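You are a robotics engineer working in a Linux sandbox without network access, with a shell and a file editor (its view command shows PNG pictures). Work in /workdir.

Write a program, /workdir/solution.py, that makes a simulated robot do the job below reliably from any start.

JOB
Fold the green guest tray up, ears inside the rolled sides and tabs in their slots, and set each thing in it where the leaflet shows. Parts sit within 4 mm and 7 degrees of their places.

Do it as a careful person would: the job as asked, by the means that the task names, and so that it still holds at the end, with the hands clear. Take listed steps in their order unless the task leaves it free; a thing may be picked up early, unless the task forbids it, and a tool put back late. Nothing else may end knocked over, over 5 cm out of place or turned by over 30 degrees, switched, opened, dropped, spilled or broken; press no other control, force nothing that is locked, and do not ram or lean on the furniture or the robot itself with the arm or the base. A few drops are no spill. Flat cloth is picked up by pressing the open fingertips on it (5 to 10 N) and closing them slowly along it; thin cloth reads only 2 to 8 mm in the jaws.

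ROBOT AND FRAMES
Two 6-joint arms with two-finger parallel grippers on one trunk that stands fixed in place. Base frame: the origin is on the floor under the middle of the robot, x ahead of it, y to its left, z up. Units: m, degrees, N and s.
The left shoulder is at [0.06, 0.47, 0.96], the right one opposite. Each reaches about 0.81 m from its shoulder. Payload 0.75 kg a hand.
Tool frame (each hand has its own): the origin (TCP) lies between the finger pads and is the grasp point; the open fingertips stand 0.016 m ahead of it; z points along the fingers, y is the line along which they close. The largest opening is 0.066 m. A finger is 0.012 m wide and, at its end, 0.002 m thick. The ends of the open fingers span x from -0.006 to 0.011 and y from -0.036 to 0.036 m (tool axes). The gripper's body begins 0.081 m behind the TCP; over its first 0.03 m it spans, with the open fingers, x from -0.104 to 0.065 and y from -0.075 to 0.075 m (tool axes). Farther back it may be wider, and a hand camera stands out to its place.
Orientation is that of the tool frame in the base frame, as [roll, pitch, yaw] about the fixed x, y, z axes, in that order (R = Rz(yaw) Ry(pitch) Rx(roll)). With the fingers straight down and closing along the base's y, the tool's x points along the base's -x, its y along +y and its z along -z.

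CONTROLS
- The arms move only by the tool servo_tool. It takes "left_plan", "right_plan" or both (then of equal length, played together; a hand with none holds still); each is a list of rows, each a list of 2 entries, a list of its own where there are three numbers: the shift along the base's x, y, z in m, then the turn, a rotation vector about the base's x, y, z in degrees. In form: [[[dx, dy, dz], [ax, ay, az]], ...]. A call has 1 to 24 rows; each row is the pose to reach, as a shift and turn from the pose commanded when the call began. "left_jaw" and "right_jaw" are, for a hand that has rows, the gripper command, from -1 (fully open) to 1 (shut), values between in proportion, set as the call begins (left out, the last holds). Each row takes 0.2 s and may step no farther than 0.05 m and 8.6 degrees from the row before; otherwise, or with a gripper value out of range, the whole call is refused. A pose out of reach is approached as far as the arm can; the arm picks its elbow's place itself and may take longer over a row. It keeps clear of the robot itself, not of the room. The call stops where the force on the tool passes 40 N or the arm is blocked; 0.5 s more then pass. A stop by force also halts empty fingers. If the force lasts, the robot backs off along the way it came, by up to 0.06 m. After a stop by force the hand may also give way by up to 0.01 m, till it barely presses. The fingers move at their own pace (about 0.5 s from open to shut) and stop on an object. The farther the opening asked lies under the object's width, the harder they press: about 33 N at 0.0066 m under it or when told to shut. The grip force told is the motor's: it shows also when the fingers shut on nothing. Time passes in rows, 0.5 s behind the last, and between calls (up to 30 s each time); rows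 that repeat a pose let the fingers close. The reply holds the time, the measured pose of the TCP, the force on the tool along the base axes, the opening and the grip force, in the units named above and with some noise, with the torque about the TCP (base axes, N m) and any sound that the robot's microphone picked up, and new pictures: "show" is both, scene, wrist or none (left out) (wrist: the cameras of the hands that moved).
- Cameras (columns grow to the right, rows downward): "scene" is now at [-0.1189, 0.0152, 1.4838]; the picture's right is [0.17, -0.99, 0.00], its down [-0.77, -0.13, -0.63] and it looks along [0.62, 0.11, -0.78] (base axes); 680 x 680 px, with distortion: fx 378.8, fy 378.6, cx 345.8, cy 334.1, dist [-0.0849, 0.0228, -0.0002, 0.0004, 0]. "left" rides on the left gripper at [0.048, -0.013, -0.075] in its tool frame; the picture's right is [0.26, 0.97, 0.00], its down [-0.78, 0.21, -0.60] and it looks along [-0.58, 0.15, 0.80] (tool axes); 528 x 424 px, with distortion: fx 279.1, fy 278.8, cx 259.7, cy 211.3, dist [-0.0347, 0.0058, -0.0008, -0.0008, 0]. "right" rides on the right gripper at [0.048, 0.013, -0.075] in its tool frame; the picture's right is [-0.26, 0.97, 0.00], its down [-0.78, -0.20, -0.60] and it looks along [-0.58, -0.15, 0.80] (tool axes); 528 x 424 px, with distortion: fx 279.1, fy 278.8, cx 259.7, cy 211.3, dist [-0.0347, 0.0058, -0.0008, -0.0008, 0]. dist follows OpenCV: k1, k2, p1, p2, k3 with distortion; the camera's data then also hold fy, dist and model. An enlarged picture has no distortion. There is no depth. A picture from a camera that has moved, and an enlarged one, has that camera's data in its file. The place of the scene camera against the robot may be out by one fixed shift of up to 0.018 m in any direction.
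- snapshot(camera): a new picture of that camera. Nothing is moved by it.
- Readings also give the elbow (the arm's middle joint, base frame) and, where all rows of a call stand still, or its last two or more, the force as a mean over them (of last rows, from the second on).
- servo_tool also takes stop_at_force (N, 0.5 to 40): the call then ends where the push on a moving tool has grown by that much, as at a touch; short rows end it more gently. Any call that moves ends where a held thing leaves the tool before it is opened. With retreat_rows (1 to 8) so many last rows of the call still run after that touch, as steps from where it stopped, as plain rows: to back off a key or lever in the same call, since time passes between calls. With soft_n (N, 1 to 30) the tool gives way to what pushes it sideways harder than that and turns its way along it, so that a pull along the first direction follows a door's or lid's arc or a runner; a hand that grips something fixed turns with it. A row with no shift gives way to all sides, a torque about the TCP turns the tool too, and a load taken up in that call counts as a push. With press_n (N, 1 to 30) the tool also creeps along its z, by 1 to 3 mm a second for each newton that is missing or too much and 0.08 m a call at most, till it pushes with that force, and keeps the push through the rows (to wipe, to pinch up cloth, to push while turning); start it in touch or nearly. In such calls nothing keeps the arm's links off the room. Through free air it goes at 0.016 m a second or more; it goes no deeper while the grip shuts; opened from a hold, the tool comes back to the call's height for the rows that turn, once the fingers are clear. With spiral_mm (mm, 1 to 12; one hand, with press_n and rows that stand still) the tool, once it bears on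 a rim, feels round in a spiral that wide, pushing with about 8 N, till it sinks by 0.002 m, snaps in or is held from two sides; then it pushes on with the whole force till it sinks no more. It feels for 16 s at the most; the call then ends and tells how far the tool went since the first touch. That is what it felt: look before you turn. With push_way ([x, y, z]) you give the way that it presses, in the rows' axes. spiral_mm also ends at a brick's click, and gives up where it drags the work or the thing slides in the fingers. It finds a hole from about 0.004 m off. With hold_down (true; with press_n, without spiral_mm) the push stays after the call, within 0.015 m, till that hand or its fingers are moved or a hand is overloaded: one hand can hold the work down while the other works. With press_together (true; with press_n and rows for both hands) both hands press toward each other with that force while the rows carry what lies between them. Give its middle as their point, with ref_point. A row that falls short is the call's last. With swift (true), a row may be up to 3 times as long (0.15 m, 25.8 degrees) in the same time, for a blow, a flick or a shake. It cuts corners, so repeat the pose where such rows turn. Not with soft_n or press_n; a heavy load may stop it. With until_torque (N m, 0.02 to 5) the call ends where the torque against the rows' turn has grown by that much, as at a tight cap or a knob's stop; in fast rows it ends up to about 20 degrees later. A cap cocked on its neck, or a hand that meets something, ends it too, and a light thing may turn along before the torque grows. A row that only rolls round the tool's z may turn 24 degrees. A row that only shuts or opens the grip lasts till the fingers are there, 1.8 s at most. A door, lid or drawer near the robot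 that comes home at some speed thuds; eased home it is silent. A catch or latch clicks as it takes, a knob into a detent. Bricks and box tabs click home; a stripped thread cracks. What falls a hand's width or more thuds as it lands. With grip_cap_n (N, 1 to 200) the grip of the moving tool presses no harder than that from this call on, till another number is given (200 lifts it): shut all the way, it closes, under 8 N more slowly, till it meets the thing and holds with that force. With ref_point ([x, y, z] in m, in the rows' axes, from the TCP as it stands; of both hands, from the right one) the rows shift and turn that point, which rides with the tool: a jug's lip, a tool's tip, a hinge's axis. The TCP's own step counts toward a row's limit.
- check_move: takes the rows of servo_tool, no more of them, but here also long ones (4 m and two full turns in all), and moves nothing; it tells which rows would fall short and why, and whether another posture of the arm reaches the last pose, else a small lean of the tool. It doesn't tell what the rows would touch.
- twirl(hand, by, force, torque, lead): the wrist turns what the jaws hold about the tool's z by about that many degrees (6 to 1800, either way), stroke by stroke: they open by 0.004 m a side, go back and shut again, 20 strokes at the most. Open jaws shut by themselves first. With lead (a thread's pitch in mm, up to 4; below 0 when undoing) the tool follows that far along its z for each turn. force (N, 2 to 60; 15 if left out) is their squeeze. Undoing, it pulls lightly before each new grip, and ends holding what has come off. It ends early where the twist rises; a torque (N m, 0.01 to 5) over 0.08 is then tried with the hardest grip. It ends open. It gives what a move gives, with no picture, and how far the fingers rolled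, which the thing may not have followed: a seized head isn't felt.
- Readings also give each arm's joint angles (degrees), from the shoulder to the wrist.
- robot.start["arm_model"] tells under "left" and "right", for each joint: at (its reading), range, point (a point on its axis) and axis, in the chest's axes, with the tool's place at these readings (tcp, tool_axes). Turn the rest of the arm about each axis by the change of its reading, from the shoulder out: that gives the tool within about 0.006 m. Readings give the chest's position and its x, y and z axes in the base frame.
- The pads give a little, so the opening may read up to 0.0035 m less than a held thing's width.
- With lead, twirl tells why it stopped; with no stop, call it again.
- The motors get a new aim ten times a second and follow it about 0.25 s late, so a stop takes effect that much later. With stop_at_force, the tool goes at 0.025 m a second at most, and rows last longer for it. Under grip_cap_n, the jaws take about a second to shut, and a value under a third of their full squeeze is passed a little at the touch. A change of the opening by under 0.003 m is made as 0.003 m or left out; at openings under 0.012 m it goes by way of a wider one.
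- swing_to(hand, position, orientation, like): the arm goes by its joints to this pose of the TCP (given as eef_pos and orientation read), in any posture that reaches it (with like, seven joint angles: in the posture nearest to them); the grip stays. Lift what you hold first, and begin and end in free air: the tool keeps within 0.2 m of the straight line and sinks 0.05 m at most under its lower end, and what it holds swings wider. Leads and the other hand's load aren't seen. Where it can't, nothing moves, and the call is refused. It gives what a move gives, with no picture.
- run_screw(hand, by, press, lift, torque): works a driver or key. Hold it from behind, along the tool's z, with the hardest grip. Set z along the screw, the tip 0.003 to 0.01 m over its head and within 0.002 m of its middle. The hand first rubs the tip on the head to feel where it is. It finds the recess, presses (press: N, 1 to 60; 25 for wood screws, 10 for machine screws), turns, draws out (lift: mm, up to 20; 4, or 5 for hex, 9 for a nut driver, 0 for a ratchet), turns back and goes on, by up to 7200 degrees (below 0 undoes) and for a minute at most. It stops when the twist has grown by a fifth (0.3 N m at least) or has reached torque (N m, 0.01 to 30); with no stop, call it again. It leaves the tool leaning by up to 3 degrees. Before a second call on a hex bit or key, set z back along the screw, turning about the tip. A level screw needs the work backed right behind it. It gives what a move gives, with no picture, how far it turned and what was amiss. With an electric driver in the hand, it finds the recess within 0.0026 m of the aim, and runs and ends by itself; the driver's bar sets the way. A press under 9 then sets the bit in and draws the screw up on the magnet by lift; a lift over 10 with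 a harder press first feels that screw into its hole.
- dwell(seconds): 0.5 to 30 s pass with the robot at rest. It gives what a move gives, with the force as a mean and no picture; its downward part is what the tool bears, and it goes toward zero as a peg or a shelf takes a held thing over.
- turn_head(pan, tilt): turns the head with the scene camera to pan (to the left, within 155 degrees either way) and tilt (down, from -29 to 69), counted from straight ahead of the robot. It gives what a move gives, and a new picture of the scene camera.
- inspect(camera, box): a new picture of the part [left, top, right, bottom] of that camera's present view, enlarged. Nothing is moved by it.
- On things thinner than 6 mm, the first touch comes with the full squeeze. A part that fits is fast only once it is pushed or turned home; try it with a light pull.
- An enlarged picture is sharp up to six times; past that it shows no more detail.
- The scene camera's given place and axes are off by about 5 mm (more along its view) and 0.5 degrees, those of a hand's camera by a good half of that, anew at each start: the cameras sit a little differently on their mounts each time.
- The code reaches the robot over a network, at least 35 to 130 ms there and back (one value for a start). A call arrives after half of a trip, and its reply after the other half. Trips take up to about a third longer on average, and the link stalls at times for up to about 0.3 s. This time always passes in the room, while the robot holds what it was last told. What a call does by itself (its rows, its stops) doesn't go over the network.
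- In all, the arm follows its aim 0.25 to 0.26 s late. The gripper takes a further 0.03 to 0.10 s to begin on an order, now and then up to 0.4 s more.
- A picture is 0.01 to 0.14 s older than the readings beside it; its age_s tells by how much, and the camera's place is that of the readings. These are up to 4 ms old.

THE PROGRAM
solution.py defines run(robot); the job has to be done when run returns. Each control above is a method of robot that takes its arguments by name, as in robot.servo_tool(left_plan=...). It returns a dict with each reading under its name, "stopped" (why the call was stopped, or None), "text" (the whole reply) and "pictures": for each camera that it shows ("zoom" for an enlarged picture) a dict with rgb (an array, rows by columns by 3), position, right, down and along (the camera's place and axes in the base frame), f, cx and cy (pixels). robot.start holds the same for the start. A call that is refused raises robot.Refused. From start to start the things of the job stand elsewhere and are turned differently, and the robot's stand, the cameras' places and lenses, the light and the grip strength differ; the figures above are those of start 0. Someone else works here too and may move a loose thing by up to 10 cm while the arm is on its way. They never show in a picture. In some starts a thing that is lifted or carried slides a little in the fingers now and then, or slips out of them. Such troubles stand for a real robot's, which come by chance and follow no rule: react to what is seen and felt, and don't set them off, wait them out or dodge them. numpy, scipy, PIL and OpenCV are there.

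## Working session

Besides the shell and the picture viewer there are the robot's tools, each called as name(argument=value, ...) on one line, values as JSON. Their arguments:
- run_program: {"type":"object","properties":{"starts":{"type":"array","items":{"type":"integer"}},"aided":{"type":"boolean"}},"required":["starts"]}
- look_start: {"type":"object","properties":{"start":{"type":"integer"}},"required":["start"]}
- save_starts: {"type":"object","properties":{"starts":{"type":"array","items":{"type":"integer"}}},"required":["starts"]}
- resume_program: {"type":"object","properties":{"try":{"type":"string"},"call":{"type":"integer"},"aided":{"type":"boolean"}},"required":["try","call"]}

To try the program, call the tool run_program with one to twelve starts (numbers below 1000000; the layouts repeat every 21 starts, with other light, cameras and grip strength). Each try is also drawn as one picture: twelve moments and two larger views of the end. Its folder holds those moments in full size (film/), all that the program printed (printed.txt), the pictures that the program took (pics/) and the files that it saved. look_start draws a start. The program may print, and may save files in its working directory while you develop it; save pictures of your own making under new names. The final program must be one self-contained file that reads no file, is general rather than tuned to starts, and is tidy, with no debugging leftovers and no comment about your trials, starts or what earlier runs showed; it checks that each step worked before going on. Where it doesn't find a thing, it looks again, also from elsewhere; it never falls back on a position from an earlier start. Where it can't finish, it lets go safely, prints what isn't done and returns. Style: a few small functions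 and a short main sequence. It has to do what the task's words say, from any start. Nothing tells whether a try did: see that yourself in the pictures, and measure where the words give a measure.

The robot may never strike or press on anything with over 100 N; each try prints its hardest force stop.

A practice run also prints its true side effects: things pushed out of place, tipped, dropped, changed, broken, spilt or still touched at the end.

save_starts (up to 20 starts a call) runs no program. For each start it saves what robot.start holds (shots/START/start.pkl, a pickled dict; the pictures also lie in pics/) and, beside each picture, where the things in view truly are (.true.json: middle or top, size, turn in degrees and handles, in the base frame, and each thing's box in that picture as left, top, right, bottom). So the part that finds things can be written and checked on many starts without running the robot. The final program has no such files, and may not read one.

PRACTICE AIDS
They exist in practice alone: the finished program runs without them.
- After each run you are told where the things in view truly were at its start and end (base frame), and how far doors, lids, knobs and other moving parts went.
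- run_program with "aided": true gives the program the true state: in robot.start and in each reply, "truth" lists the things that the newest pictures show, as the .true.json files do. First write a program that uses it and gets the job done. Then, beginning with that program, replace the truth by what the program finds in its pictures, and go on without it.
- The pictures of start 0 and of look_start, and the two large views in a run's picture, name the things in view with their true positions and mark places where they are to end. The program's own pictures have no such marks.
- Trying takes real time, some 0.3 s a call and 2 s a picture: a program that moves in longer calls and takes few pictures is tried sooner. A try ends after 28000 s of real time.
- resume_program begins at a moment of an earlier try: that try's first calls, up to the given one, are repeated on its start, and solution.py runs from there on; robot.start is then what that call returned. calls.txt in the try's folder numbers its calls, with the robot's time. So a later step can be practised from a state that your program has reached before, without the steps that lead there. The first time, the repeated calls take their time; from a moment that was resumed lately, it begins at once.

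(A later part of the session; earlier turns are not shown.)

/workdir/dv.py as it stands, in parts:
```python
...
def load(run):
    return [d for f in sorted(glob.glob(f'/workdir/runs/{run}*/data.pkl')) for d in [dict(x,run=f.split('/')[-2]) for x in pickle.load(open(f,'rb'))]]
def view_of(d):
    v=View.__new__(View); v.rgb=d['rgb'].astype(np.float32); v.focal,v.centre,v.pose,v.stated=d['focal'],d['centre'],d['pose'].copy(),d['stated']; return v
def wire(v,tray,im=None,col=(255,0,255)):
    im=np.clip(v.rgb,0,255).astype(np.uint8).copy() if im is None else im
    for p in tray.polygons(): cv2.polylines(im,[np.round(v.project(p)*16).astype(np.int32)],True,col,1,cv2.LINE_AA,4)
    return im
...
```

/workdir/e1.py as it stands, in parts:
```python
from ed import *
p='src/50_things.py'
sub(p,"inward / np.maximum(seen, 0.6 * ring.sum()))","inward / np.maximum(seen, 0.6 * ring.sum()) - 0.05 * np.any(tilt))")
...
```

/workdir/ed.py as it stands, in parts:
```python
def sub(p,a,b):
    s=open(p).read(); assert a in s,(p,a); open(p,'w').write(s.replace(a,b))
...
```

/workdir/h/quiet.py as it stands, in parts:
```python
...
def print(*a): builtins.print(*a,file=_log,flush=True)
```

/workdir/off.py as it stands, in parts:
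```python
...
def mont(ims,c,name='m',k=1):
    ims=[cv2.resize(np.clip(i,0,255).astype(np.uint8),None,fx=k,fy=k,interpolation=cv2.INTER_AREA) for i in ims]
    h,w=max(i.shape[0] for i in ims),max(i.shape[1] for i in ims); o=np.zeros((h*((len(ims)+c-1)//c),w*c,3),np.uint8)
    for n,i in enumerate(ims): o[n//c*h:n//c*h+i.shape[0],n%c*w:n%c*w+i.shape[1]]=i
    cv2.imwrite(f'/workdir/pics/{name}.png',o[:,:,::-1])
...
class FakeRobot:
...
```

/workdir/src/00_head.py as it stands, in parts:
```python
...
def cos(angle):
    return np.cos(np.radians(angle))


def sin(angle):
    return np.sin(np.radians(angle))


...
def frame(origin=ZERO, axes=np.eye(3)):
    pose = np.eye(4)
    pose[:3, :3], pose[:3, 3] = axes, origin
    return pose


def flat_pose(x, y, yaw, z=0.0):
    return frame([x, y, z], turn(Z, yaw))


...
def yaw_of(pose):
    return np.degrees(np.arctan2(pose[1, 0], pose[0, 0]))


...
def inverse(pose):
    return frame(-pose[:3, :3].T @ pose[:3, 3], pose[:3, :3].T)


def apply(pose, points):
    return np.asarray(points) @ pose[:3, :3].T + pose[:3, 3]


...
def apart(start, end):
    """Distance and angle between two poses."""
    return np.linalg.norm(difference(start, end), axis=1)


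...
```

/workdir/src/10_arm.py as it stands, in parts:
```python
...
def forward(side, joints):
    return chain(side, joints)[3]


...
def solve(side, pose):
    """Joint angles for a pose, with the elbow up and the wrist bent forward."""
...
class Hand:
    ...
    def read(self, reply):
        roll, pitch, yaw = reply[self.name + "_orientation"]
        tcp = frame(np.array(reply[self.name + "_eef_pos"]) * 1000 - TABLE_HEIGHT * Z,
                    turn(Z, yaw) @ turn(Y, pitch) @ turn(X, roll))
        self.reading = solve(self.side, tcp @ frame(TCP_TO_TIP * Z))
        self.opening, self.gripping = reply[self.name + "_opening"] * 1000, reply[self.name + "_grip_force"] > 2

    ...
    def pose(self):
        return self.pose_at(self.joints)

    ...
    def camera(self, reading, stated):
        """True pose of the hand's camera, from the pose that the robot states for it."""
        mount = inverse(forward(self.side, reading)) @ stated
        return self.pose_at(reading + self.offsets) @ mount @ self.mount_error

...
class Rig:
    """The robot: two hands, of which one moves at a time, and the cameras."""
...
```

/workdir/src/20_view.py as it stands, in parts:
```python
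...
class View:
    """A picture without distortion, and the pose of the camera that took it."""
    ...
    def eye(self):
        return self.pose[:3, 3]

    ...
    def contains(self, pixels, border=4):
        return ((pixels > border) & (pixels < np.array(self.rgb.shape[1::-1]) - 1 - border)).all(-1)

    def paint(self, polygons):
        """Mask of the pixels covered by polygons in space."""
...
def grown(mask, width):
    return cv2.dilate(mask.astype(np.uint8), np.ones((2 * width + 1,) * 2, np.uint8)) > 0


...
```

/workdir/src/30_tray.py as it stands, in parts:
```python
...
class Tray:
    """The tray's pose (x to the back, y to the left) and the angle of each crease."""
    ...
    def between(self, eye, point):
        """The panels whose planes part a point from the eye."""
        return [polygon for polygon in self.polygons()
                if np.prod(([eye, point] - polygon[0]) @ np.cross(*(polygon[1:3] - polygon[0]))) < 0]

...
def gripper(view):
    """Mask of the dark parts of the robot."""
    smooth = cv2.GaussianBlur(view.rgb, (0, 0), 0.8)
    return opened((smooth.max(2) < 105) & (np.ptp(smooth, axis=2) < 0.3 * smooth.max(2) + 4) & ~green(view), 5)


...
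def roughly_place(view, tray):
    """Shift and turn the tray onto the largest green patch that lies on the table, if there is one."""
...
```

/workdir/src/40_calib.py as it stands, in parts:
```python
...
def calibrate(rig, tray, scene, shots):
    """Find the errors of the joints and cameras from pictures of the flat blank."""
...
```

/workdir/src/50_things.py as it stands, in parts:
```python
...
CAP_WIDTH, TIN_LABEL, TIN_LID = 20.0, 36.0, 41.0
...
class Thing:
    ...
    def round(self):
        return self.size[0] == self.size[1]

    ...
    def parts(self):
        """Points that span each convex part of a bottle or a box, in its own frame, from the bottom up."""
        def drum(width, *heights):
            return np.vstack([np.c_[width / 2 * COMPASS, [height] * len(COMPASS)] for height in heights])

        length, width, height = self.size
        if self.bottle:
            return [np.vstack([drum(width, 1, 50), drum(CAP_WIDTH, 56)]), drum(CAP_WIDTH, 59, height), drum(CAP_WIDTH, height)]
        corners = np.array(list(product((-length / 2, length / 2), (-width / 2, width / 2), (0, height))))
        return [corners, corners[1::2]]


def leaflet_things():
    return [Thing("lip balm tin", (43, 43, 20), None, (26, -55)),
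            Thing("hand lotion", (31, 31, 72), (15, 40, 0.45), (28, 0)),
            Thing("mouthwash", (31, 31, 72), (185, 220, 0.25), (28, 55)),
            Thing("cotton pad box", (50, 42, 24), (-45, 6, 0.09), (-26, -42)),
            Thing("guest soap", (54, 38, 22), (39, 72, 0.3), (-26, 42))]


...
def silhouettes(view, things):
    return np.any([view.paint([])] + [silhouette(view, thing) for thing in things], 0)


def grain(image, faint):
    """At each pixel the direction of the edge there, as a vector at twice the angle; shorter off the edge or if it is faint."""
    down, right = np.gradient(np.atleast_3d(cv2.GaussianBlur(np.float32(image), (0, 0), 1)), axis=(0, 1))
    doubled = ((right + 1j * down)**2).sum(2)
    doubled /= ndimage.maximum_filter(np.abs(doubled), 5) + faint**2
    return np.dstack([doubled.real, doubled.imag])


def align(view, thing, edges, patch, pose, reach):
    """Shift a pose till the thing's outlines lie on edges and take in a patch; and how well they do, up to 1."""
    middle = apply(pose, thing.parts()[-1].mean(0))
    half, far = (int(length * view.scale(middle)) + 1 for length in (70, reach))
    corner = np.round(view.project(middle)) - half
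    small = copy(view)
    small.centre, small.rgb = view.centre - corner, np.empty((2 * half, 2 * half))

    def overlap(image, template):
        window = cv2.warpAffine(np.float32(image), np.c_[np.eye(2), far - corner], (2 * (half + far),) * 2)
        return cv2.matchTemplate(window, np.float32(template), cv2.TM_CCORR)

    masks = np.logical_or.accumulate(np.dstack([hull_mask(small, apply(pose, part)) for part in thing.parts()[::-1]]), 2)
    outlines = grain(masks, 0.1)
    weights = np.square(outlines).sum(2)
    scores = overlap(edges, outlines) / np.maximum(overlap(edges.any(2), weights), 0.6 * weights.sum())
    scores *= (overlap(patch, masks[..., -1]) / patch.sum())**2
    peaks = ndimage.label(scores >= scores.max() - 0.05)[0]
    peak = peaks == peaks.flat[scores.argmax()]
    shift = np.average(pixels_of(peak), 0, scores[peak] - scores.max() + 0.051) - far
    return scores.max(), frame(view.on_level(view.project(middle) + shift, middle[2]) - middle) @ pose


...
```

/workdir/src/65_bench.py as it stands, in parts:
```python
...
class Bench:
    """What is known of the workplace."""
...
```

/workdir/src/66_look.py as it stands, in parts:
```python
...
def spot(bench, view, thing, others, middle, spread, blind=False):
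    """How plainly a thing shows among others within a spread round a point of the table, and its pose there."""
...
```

View /workdir/pics/m.png

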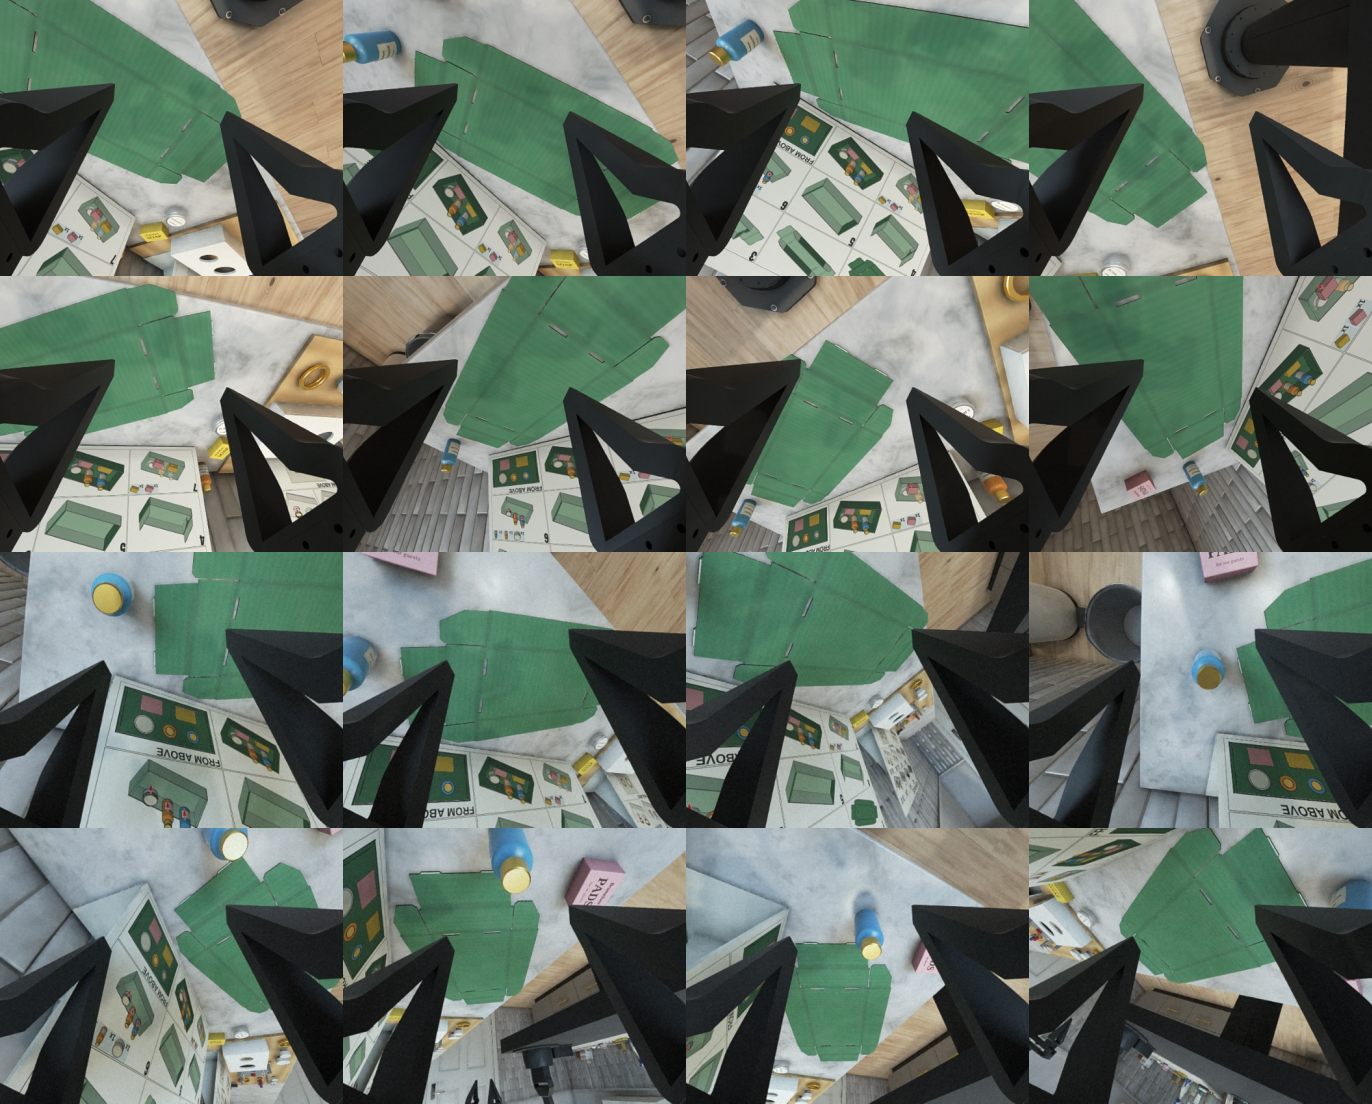

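```bash
cd /workdir && cat > t61.py <<'E'
exec(open('dv.py').read())
def pic(f):
    d=json.load(open(f[:-4]+'.json')); d['rgb']=cv2.imread(f)[:,:,::-1].copy(); return d
def recal(run,show=False):
    fs=sorted(glob.glob(f'runs/{run}/pics/*.png'))
    st=pickle.load(open('shots/0/start.pkl','rb'))
    rig=Rig(FakeRobot({'start':st}))
    mounts={h:inverse(forward(h.side,h.reading))@View(st['pictures'][h.name]).stated for h in rig.hands}
    fs=[f for f in fs if not f.split('/')[-1].startswith('000')]
    tray=Tray(np.eye(4)); whole=View(pic(fs[0])); roughly_place(whole,tray); rough=tray.pose.copy()
    scene=View(pic([f for f in fs if 'zoom' in f][0])); shots={}
    for h in rig.hands:
        shots[h]=[]
        for f in [f for f in fs if h.name in f][:8]:
            v=View(pic(f)); q=solve(h.side,v.stated@inverse(mounts[h])); v.pose=h.camera(q,v.stated); shots[h].append((v,q))
    if show: mont([wire(whole,tray),wire(scene,tray)],2,'m2')
    global fit
    _fit=fit; out=[]
    def fit(*a): r=_fit(*a); out.append(r); return r
    ok=calibrate(rig,tray,scene,shots); fit=_fit
    print(run,ok,'rough',rough[:2,3],round(yaw_of(rough),1),'final',tray.pose[:2,3],round(yaw_of(tray.pose),1),out[-1][1],flush=True)
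    if show: mont([wire(v,tray) for h in rig.hands for v,_ in shots[h]],4,k=.65)
if __name__=='__main__':
    for r in sys.argv[1:]: recal(r,len(sys.argv)==2)
E
python3 t61.py 069_start31
```

```text
069_start31 False rough [530.29 -22.93] 42.2 final [494.44  20.3 ] 25.1 [0.95 0.95 0.98 0.95 0.96 0.94 0.93 0.94 0.87 0.01 0.07 0.11 0.08 0.01 0.12 0.31 0.18 0.18 0.09]
```

View /workdir/pics/m2.png

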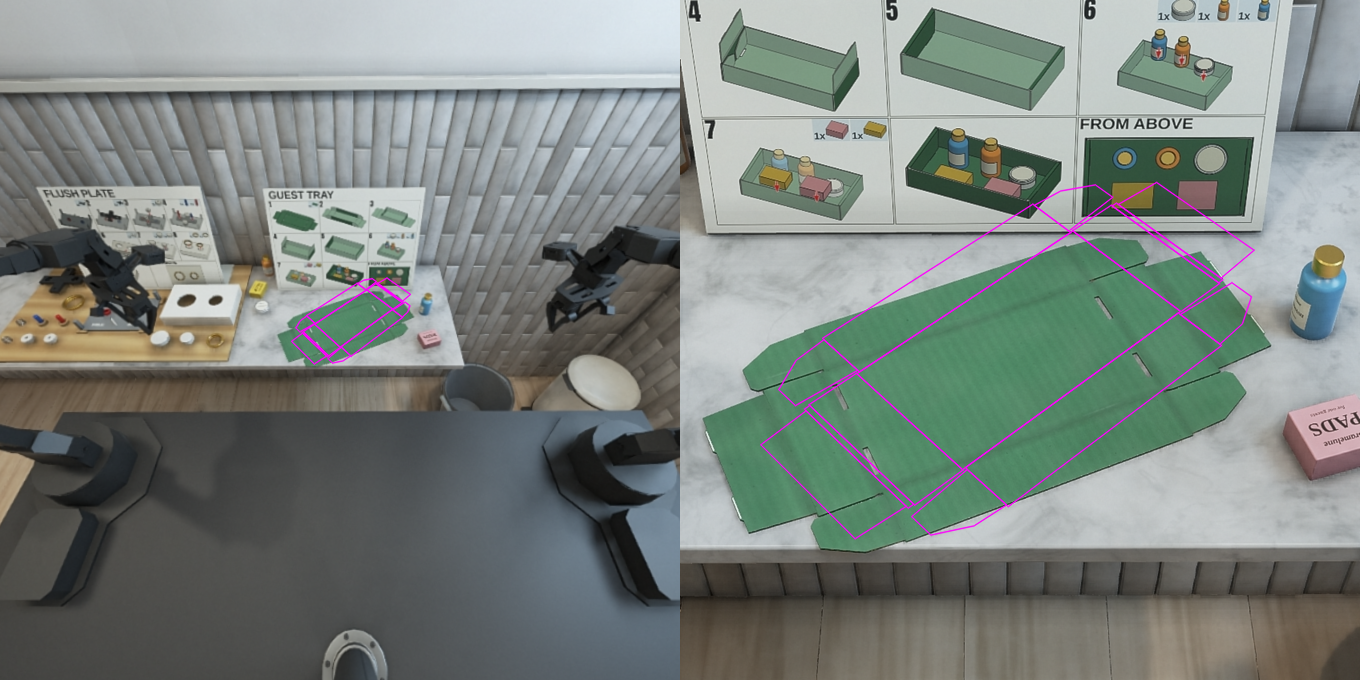

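```bash
cd /workdir && cat ed.py; cat t54.py; python3 t54.py 069 2>&1 | tail -70
```

```text
def sub(p,a,b):
    s=open(p).read(); assert a in s,(p,a); open(p,'w').write(s.replace(a,b))
def cut(p,a,b,new):
    s=open(p).read(); i=s.index(a); j=s.index(b,i+1) if b else len(s); open(p,'w').write(s[:i]+new+s[j:])
exec(open('dv.py').read())
ims=[]
for d in load(sys.argv[1]):
    if d['kind']!='thing': continue
    hand,name,p=d['extra']; v=view_of(d); things=leaflet_things()
    for t in things: t.pose=d['believed'][t.name]
    th=[t for t in things if t.name==name][0]; th.pose=p
    b=Bench(None,Tray(*d['belief']),things,*d['room'])
    score,pose=spot(b,v,th,[o for o in things if o.size[2]>th.size[2]],p[:3,3],30,grown(gripper(v),2))
    T=d['things'][name]
    print(d['run'],d['n'],hand,name,'%.2f'%score,'moved',(T-p)[:2,3],'err',(pose-T)[:2,3])
    if score<0.5:
        im=v.rgb.copy(); m=silhouette(v,th); im[m&grown(~m,1)]=(255,0,255); ims.append(label(im,'%s %d %s'%(d['run'],d['n'],name)))
mont(ims,3)
069_start21 69 right mouthwash 0.73 moved [ 0.66 -0.7 ] err [-0.14  0.24]
069_start21 433 left lip balm tin 0.00 moved [-0.28  0.16] err [ 0.28 -0.16]
069_start21 444 left lip balm tin 0.00 moved [-0.28  0.16] err [ 0.28 -0.16]
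069_start21 464 left hand lotion 0.30 moved [-0.09 -0.32] err [1.5  0.69]
069_start21 474 left hand lotion 0.29 moved [-0.2  -0.24] err [0.95 0.68]
069_start21 501 right mouthwash 0.50 moved [ 1.57 -1.08] err [-1.07  1.22]
069_start21 527 left mouthwash 0.81 moved [ 0.98 -0.  ] err [-3.24  0.4 ]
069_start21 557 right cotton pad box 0.61 moved [ 1.24 -0.44] err [-0.35 -0.31]
069_start21 581 left guest soap 0.79 moved [-0.17  0.43] err [0.86 1.47]
069_start21 607 left guest soap 0.87 moved [1.14 0.31] err [-1.61  0.91]
069_start22 69 left lip balm tin 0.58 moved [-2.4  -0.59] err [ 1.4  -2.41]
069_start22 94 right cotton pad box 0.00 moved [-45.96  16.3 ] err [ 45.96 -16.3 ]
069_start22 106 right cotton pad box 0.73 moved [ 2.38 -1.33] err [-1.37  0.75]
069_start22 476 left lip balm tin 0.83 moved [-1.76 -0.04] err [1.76 0.54]
069_start22 504 left hand lotion 0.41 moved [-1.4  0.9] err [ 2.7 -0.3]
069_start22 515 left hand lotion 0.40 moved [-1.39  1.01] err [ 2.66 -0.4 ]
069_start22 539 right mouthwash 0.54 moved [2.42 0.01] err [-2.35 -0.87]
069_start22 566 left mouthwash 0.57 moved [1.58 0.46] err [-0.18 -0.68]
069_start22 590 right cotton pad box 0.64 moved [ 1.92 -0.96] err [-0.93  1.1 ]
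069_start22 618 left guest soap 0.65 moved [-1.57 -0.38] err [1.26 1.54]
069_start33 68 right mouthwash 0.65 moved [ 0.15 -0.18] err [ 0.27 -0.91]
069_start33 432 left lip balm tin 0.36 moved [-0.6   0.11] err [0.1  0.89]
069_start33 444 left lip balm tin 0.41 moved [-0.6   0.11] err [0.1  0.89]
069_start33 469 right lip balm tin 0.88 moved [-0.89 -1.55] err [-0.61  2.05]
069_start33 495 left hand lotion 0.48 moved [-0.37  0.97] err [1.55 0.16]
069_start33 524 right mouthwash 0.56 moved [ 0.29 -0.47] err [ 1.08 -0.2 ]
069_start33 552 right cotton pad box 0.74 moved [ 1.06 -0.99] err [-0.2   1.08]
069_start33 578 right cotton pad box 0.84 moved [ 0.37 -0.44] err [0.26 0.66]
069_start33 604 right cotton pad box 0.86 moved [ 1.08 -0.77] err [-0.46  0.92]
069_start33 630 right cotton pad box 0.97 moved [ 0.7  -1.36] err [-0.37  1.82]
069_start33 655 left guest soap 0.65 moved [ 0.39 -0.35] err [2.07 1.07]
069_start35 390 left lip balm tin 0.85 moved [0.75 0.52] err [-1.25 -0.52]
069_start35 417 left hand lotion 0.59 moved [ 1.28 -0.51] err [-0.79  1.05]
069_start35 443 right mouthwash 0.53 moved [-0.6  -0.97] err [-0.62  0.14]
069_start35 471 left mouthwash 0.69 moved [0.21 0.41] err [ 0.02 -0.44]
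069_start35 497 right cotton pad box 0.62 moved [-0.23 -0.1 ] err [0.69 0.02]
069_start35 532 right cotton pad box 0.87 moved [-0.68  0.55] err [0.61 0.55]
069_start35 570 left guest soap 0.75 moved [2.09 0.79] err [-0.96  0.06]
069_start37 63 right cotton pad box 0.59 moved [-0.36 -0.8 ] err [ 0.58 -0.87]
069_start37 397 left lip balm tin 0.57 moved [ 0.67 -0.33] err [-0.67  0.33]
069_start37 426 left hand lotion 0.49 moved [1.79 0.78] err [-0.5   1.14]
069_start37 454 right mouthwash 0.48 moved [-0.75 -0.97] err [-1.77  0.44]
069_start37 483 right cotton pad box 0.60 moved [-0.89 -0.1 ] err [ 1.57 -0.65]
069_start37 507 left guest soap 0.77 moved [0.9  0.36] err [-0.68 -0.21]
069_start39 426 left lip balm tin 0.36 moved [-1.2   1.35] err [ 1.2  -1.35]
069_start39 438 left lip balm tin 0.41 moved [-1.2   1.35] err [ 1.2  -1.85]
069_start39 470 left lip balm tin 0.87 moved [-0.34  0.94] err [-0.66 -0.44]
069_start39 506 right lip balm tin 0.80 moved [0.41 0.57] err [ 0.09 -0.07]
069_start39 528 left hand lotion 0.52 moved [-0.18  0.73] err [1.57 0.7 ]
069_start39 551 right hand lotion 0.68 moved [0.34 0.38] err [-0.5   0.65]
069_start39 577 right mouthwash 0.48 moved [ 2.58 -0.99] err [-1.21 -0.38]
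069_start39 601 right cotton pad box 0.58 moved [3.06 0.08] err [-2.81  0.31]
069_start39 629 right cotton pad box 0.67 moved [ 2.41 -0.15] err [-1.53  1.43]
069_start39 656 left guest soap 0.70 moved [-0.13  0.81] err [ 0.85 -0.64]
069_start40 435 left lip balm tin 0.31 moved [2.98 0.09] err [-4.98  0.41]
069_start40 448 left lip balm tin 0.34 moved [2.98 0.09] err [-4.98  0.91]
069_start40 480 right lip balm tin 0.79 moved [2.44 0.08] err [-3.44  0.42]
069_start40 502 right lip balm tin 0.93 moved [ 0.52 -0.19] err [-1.02  0.69]
069_start40 526 left hand lotion 0.40 moved [ 2.64 -0.83] err [-1.4   1.06]
069_start40 538 left hand lotion 0.39 moved [ 2.49 -0.92] err [-1.83  0.84]
069_start40 571 right mouthwash 0.00 moved [-0.59 -1.99] err [0.59 1.99]
069_start40 585 right mouthwash 0.00 moved [-0.44 -2.17] err [0.44 2.17]
069_start40 616 right mouthwash 0.67 moved [1.67 0.11] err [-2.38 -0.7 ]
```

View /workdir/pics/m.png

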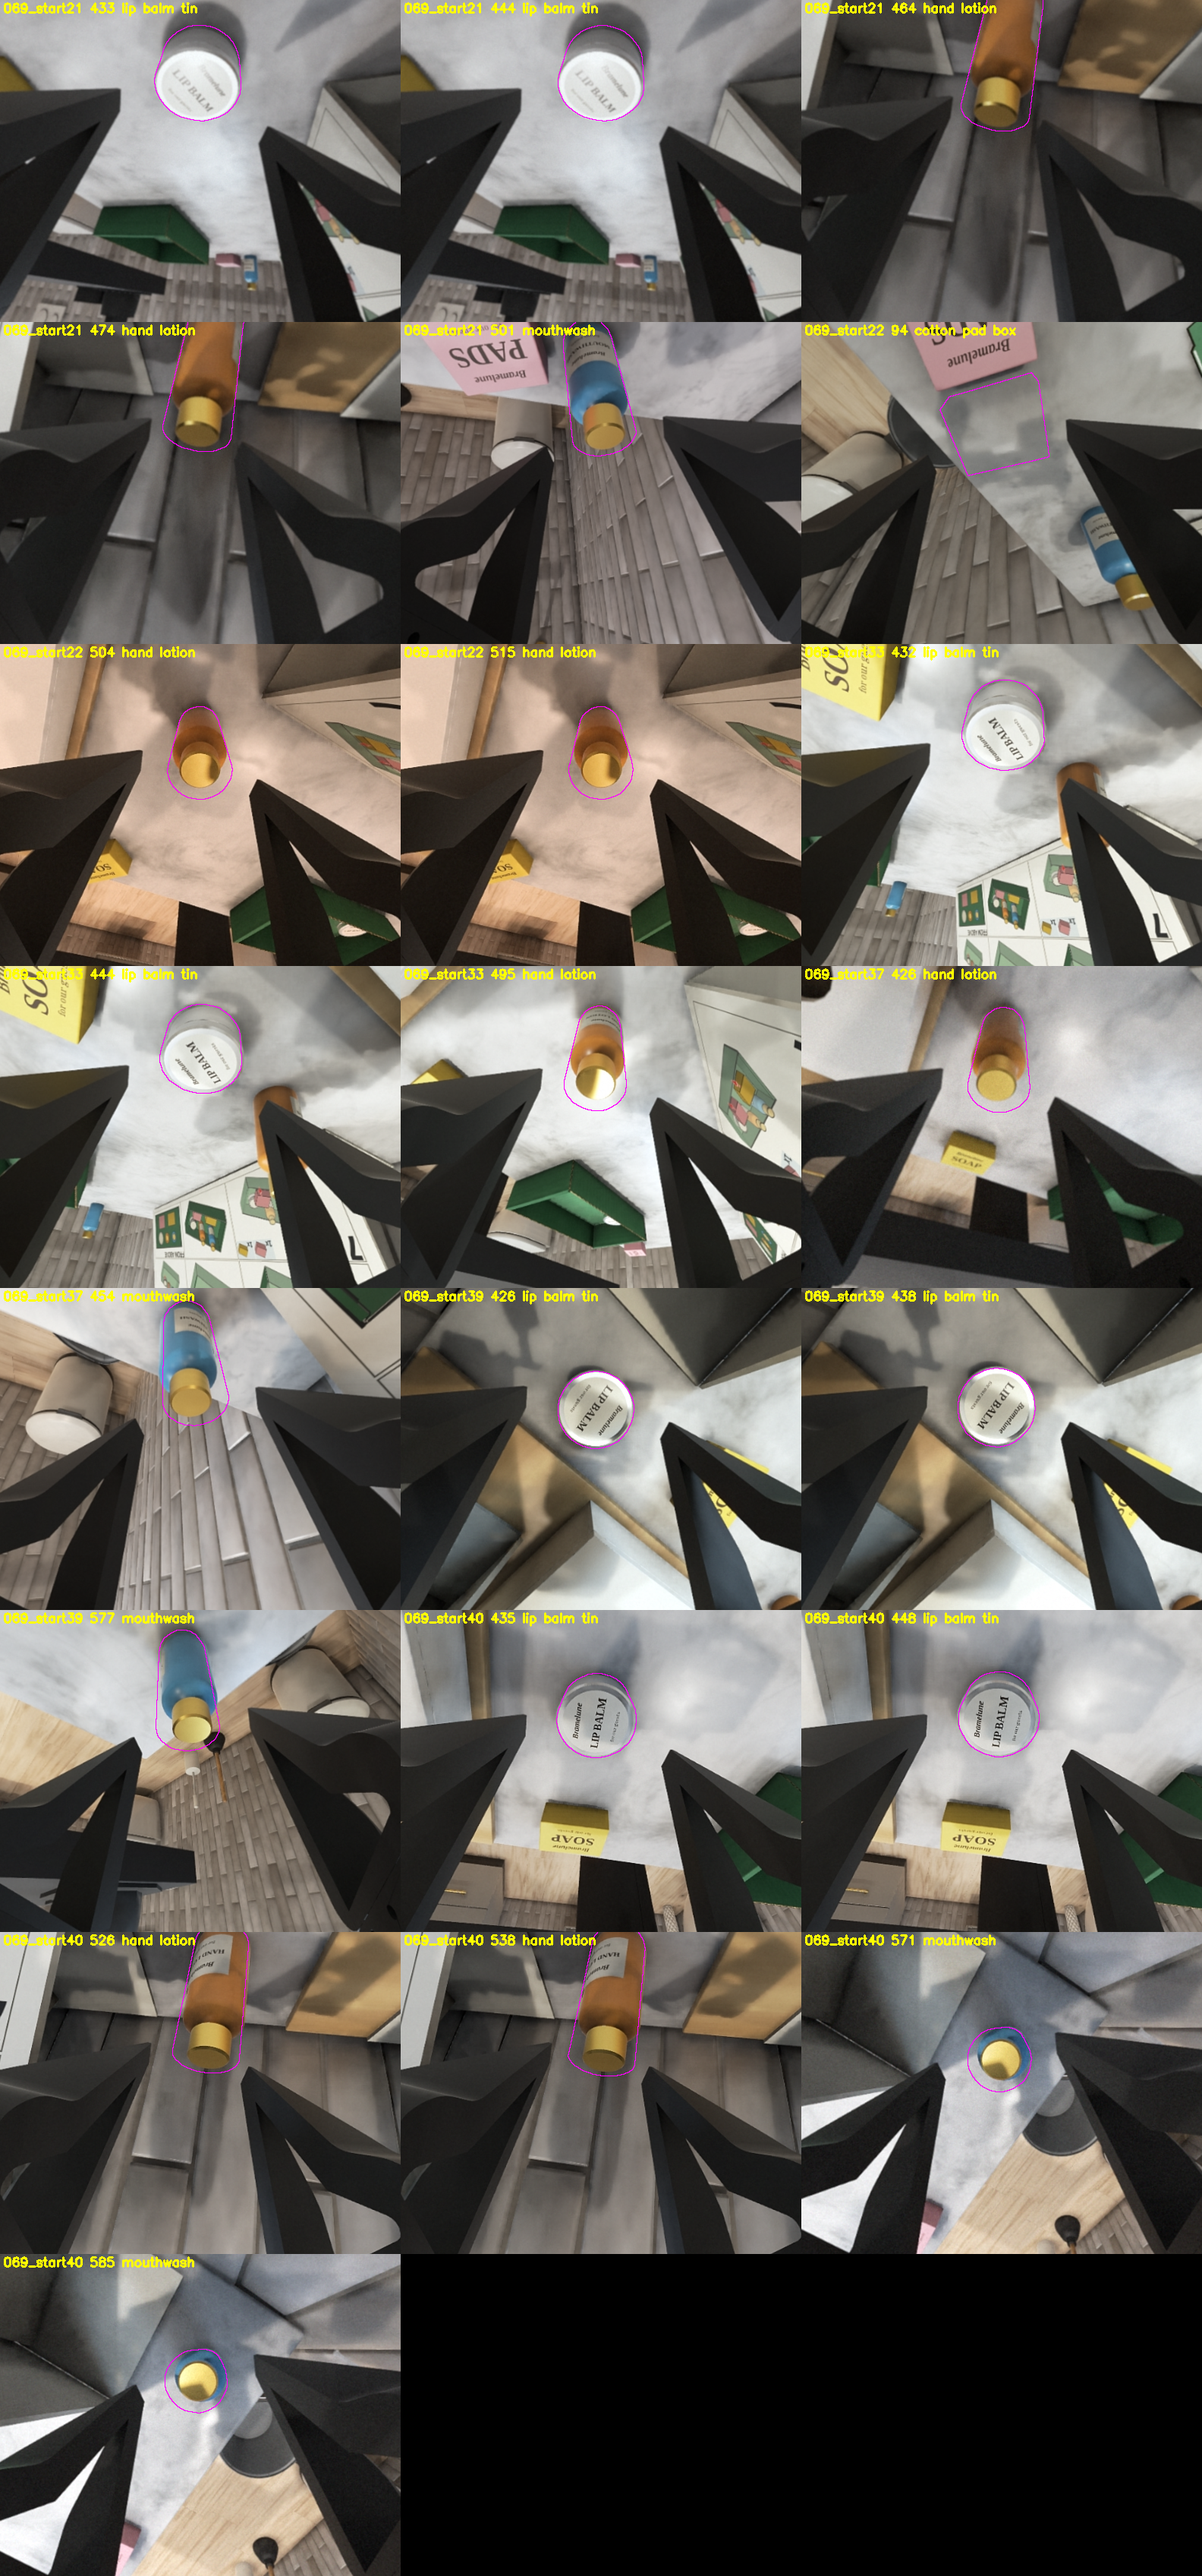

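```bash
cd /workdir && python3 - <<'E'
from ed import *
sub('src/50_things.py','''        corners = np.array(list(product((-length / 2, length / 2), (-width / 2, width / 2), (0, height))))
''','''        if self.round:
            return [drum(width, 2, height - 2), drum(TIN_LABEL, height)]
        corners = np.array(list(product((-length / 2, length / 2), (-width / 2, width / 2), (0, height))))
''')
sub('src/50_things.py','each convex part of a bottle or a box, in','each of its convex parts, in')
sub('src/50_things.py','''    scores *= (overlap(patch, masks[..., -1]) / patch.sum())**2
''','''    if patch is not None:
        scores *= (overlap(patch, masks[..., -1]) / patch.sum())**2
''')
E
cat > t62.py <<'E'
exec(open('dv.py').read())
rng=np.random.default_rng(0); R=[]
def local(b,v,th,p):
    taller=[o for o in b.things if o.size[2]>th.size[2]]
    pixels=np.dstack(np.indices(v.rgb.shape[:2])[::-1])
    blind=grown(gripper(v),2)|silhouettes(v,taller)|~v.contains(pixels,2)|grown(v.paint(b.tray.between(v.eye,p[:3,3]+12*Z)),2)
    edges=grain(np.log(v.rgb+10),0.025)*~blind[...,None]
    best=(0,p)
    for reach,turns in ((20,range(-12,13,4)),(2,np.arange(-2,2.1,0.5))):
        poses=[best[1]@flat_pose(0,0,yaw) for yaw in ([0] if th.round else turns)]
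        best=max((align(v,th,edges,None,pose,reach) for pose in poses),key=lambda r:r[0])
    return best
for run in sys.argv[1:]:
  for d in load(run):
    if d['kind']!='thing': continue
    hand,name,p=d['extra']; v=view_of(d); things=leaflet_things()
    if 'believed' not in d: continue
    for t in things: t.pose=d['believed'][t.name]
    th=[t for t in things if t.name==name][0]; th.pose=p
    b=Bench(None,Tray(*d['belief']),things,*d['room'])
    s0,p0=spot(b,v,th,[o for o in things if o.size[2]>th.size[2]],p[:3,3],30,grown(gripper(v),2))
    score,pose=local(b,v,th,p)
    T=d['things'][name]
    f=[]
    for k in range(4):
        a=rng.uniform(0,360); q=frame(rng.uniform(12,60)*np.array([cos(a),sin(a),0]))@p; s,r=local(b,v,th,q)
        f.append(s if apart(r,q)[0]<7 else 0)
    R.append((name,score,*(pose-T)[:2,3],s0,*(p0-T)[:2,3],max(f)))
    if score<0.5 or max(f)>0.3 or apart(pose,T)[0]>3: print(d['run'],d['n'],hand,name,'%.2f'%score,'moved',(T-p)[:2,3],'err',(pose-T)[:2,3],'old %.2f'%s0,(p0-T)[:2,3],'false %.2f'%max(f),flush=True)
for n in set(r[0] for r in R):
    A=np.array([r[1:] for r in R if r[0]==n]); g=(A[:,3]>0.42)&(A[:,0]>0.42)
    print(n,len(A),'scores',np.percentile(A[:,0],[0,10,50]),'rms new',np.sqrt((A[g,1:3]**2).mean(0)),'old',np.sqrt((A[g,4:6]**2).mean(0)))
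E
time python3 t62.py 068 069
```

```text
068_start1 63 left lip balm tin 0.45 moved [-2.35 -0.86] err [ 0.72 -1.42] old 0.65 [ 1.85 -0.64] false 0.00
068_start11 483 right mouthwash 0.44 moved [-0.47 -0.86] err [ 0.94 -1.71] old 0.00 [0.47 0.86] false 0.00
068_start11 492 right mouthwash 0.42 moved [-0.47 -0.84] err [ 0.26 -2.25] old 0.00 [0.47 0.84] false 0.00
068_start13 426 left lip balm tin 0.47 moved [1.25 0.03] err [-2.46 -0.45] old 0.86 [-1.25 -0.03] false 0.00
068_start13 447 left hand lotion 0.60 moved [1.18 0.29] err [-3.13  1.08] old 0.58 [-3.15  1.43] false 0.00
068_start13 491 right cotton pad box 0.42 moved [-0.47 -0.58] err [-0.65  0.67] old 0.42 [-0.44  0.57] false 0.00
068_start13 498 right cotton pad box 0.43 moved [-0.32 -0.67] err [-0.98  0.58] old 0.43 [-0.79  0.8 ] false 0.00
068_start13 523 left cotton pad box 0.50 moved [1.03 0.35] err [-1.53  1.03] old 0.51 [-1.37  1.08] false 0.00
068_start4 465 right mouthwash 0.44 moved [-1.43 -0.71] err [ 2.17 -0.19] old 0.00 [1.43 0.71] false 0.00
068_start4 474 right mouthwash 0.47 moved [-1.43 -0.74] err [ 2.09 -0.32] old 0.00 [1.43 0.74] false 0.00
068_start7 430 left lip balm tin 0.48 moved [0.52 0.76] err [-2.1   2.45] old 0.86 [-0.52 -0.26] false 0.00
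068_start9 67 left hand lotion 0.46 moved [-0.61  0.13] err [2.61 0.76] old 0.46 [2.51 0.79] false 0.00
068_start9 457 left lip balm tin 0.36 moved [-1.86  1.25] err [ 0.84 -0.74] old 0.73 [ 1.86 -0.25] false 0.00
068_start9 466 left lip balm tin 0.34 moved [-1.86  1.25] err [ 0.99 -0.52] old 0.72 [ 1.86 -0.25] false 0.00
069_start21 464 left hand lotion 0.34 moved [-0.09 -0.32] err [1.29 0.46] old 0.30 [1.5  0.69] false 0.12
069_start21 474 left hand lotion 0.33 moved [-0.2  -0.24] err [0.64 0.42] old 0.29 [0.95 0.68] false 0.19
069_start21 501 right mouthwash 0.45 moved [ 1.57 -1.08] err [-1.33  1.18] old 0.50 [-1.07  1.22] false 0.00
069_start21 527 left mouthwash 0.80 moved [ 0.98 -0.  ] err [-3.22  0.47] old 0.81 [-3.24  0.4 ] false 0.00
069_start22 94 right cotton pad box 0.13 moved [-45.96  16.3 ] err [ 66.77 -18.51] old 0.00 [ 45.96 -16.3 ] false 0.00
069_start22 504 left hand lotion 0.40 moved [-1.4  0.9] err [ 2.48 -0.26] old 0.41 [ 2.7 -0.3] false 0.00
069_start22 515 left hand lotion 0.42 moved [-1.39  1.01] err [ 2.54 -0.56] old 0.40 [ 2.66 -0.4 ] false 0.20
069_start33 432 left lip balm tin 0.44 moved [-0.6   0.11] err [1.49 0.35] old 0.36 [0.1  0.89] false 0.00
069_start33 444 left lip balm tin 0.43 moved [-0.6   0.11] err [1.28 0.5 ] old 0.41 [0.1  0.89] false 0.00
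069_start33 495 left hand lotion 0.48 moved [-0.37  0.97] err [1.51 0.15] old 0.48 [1.55 0.16] false 0.00
069_start33 604 right cotton pad box 0.77 moved [ 1.08 -0.77] err [-1.03  0.92] old 0.86 [-0.46  0.92] false 0.36
069_start37 426 left hand lotion 0.49 moved [1.79 0.78] err [-0.48  1.14] old 0.49 [-0.5   1.14] false 0.00
069_start37 454 right mouthwash 0.46 moved [-0.75 -0.97] err [-1.8   0.51] old 0.48 [-1.77  0.44] false 0.00
069_start39 426 left lip balm tin 0.50 moved [-1.2   1.35] err [ 1.99 -1.43] old 0.36 [ 1.2  -1.35] false 0.00
069_start39 438 left lip balm tin 0.49 moved [-1.2   1.35] err [ 1.82 -1.97] old 0.41 [ 1.2  -1.85] false 0.00
069_start39 577 right mouthwash 0.41 moved [ 2.58 -0.99] err [-1.49 -0.58] old 0.48 [-1.21 -0.38] false 0.16
069_start39 601 right cotton pad box 0.59 moved [3.06 0.08] err [-2.79  0.61] old 0.58 [-2.81  0.31] false 0.38
069_start40 435 left lip balm tin 0.46 moved [2.98 0.09] err [-3.14  0.3 ] old 0.31 [-4.98  0.41] false 0.00
069_start40 448 left lip balm tin 0.46 moved [2.98 0.09] err [-3.24  0.64] old 0.34 [-4.98  0.91] false 0.00
069_start40 480 right lip balm tin 0.51 moved [2.44 0.08] err [-3.34  0.4 ] old 0.79 [-3.44  0.42] false 0.00
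069_start40 526 left hand lotion 0.40 moved [ 2.64 -0.83] err [-1.84  1.26] old 0.40 [-1.4   1.06] false 0.18
069_start40 538 left hand lotion 0.43 moved [ 2.49 -0.92] err [-2.1   0.99] old 0.39 [-1.83  0.84] false 0.00
hand lotion 19 scores [0.33 0.39 0.5 ] rms new [1.69 1.05] old [1.71 1.1 ]
cotton pad box 24 scores [0.13 0.45 0.66] rms new [1.39 0.77] old [1.37 0.87]
lip balm tin 25 scores [0.34 0.43 0.5 ] rms new [1.63 1.06] old [1.51 1.11]
mouthwash 29 scores [0.41 0.44 0.67] rms new [1.49 0.57] old [1.49 0.59]
guest soap 16 scores [0.54 0.66 0.78] rms new [1.31 1.08] old [1.39 0.94]
real	4m3.310s
user	4m4.085s
sys	0m8.310s
```

```bash
cd /workdir && grep -H "STOP" runs/06[0-9]_*/log.txt | cut -c1-130; cat > t63.py <<'E'
exec(open('dv.py').read())
n=0
for run in sys.argv[1:]:
  last=None
  for d in load(run):
    if d['kind']=='thing': last=d
    elif d['kind']=='hover' and d['tag'].startswith('carry') and last and last['run']==d['run']:
        name=last['extra'][1]
        a=apply(inverse(frame(-32*Z)@last['pose']),last['things'][name][:3,3]); b=apply(inverse(d['pose']),d['things'][name][:3,3]); n+=1
        e=d['pose'][:3,:3]@(b-a)
        if np.abs(e).max()>3 or d['tilts'][name]>2: print(d['run'],d['n'],name,e,d['tilts'][name])
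print(n)
E
python3 t63.py 068 069
```

```text
runs/065_start11/log.txt:88|204 STOP stopped in row 4 (right hand): the force on the tool passed 
runs/065_start11/log.txt:130|294 STOP stopped in row 14 (left hand): the force on the tool passed 
runs/069_start39/log.txt:303|793 STOP stopped in row 18 (right hand): the held thing left the tool
068_start11 415 lip balm tin [ 0.94 -1.53 60.94] 0
068_start11 441 hand lotion [ 1.75  0.29 60.41] 1
068_start11 471 hand lotion [ 4.58 -1.57 56.24] 1
068_start11 500 mouthwash [ 3.57  2.16 57.2 ] 1
068_start11 526 mouthwash [ 2.82 -1.11 60.8 ] 1
068_start11 546 cotton pad box [ 2.55  3.38 60.38] 0
068_start11 588 guest soap [ 3.95 -0.42 57.66] 0
068_start13 435 lip balm tin [ 1.59  0.44 57.55] 1
068_start13 454 hand lotion [ 1.24 -0.1  57.66] 1
068_start13 477 mouthwash [-3.41 -1.49 58.97] 0
068_start13 530 cotton pad box [ 1.3  -0.13 60.61] 0
068_start13 554 mouthwash [ 0.47 -1.95 56.7 ] 1
068_start13 579 guest soap [ 2.06 -1.59 58.91] 1
068_start4 425 lip balm tin [ 4.66 -0.11 55.37] 0
068_start4 451 hand lotion [ 0.46 -1.38 60.3 ] 0
068_start4 483 mouthwash [-0.04 -0.89 59.4 ] 1
068_start4 506 cotton pad box [ 1.59  2.71 58.97] 0
068_start4 529 guest soap [-2.6  -3.74 58.02] 1
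068_start7 438 lip balm tin [-1.29  1.16 57.6 ] 0
068_start7 465 hand lotion [ 0.71 -1.24 60.99] 1
068_start7 493 mouthwash [ 1.47 -1.41 57.04] 1
068_start7 518 cotton pad box [ 1.47  2.6  58.2 ] 0
068_start7 542 guest soap [ 0.28 -1.77 59.45] 0
068_start9 473 lip balm tin [ 2.07  3.42 59.17] 0
068_start9 497 lip balm tin [ 1.54  1.21 59.72] 0
068_start9 521 hand lotion [ 1.43  1.39 57.75] 0
068_start9 546 mouthwash [ 3.58 -2.11 60.26] 1
068_start9 574 cotton pad box [ 0.43 -4.07 61.36] 0
068_start9 595 guest soap [ 2.61  1.81 58.35] 0
068_start9 621 mouthwash [ 2.44 -0.96 58.96] 0
068_start9 647 hand lotion [ 3.75 -1.27 58.71] 0
068_start9 666 guest soap [ 1.93 -0.02 58.28] 0
069_start21 451 lip balm tin [ 3.01 -1.25 -0.02] 1
069_start21 480 hand lotion [ 3.83 -0.6   0.15] 0
069_start33 504 hand lotion [2.34 1.28 4.38] 0
069_start35 502 cotton pad box [ 0.2  -0.75 -3.81] 0
069_start37 465 mouthwash [ 1.02  2.67 -3.15] 0
069_start39 484 lip balm tin [ 4.45 -0.96  1.21] 0
069_start40 596 mouthwash [ 5.53 -1.47  6.82] 1
65
```

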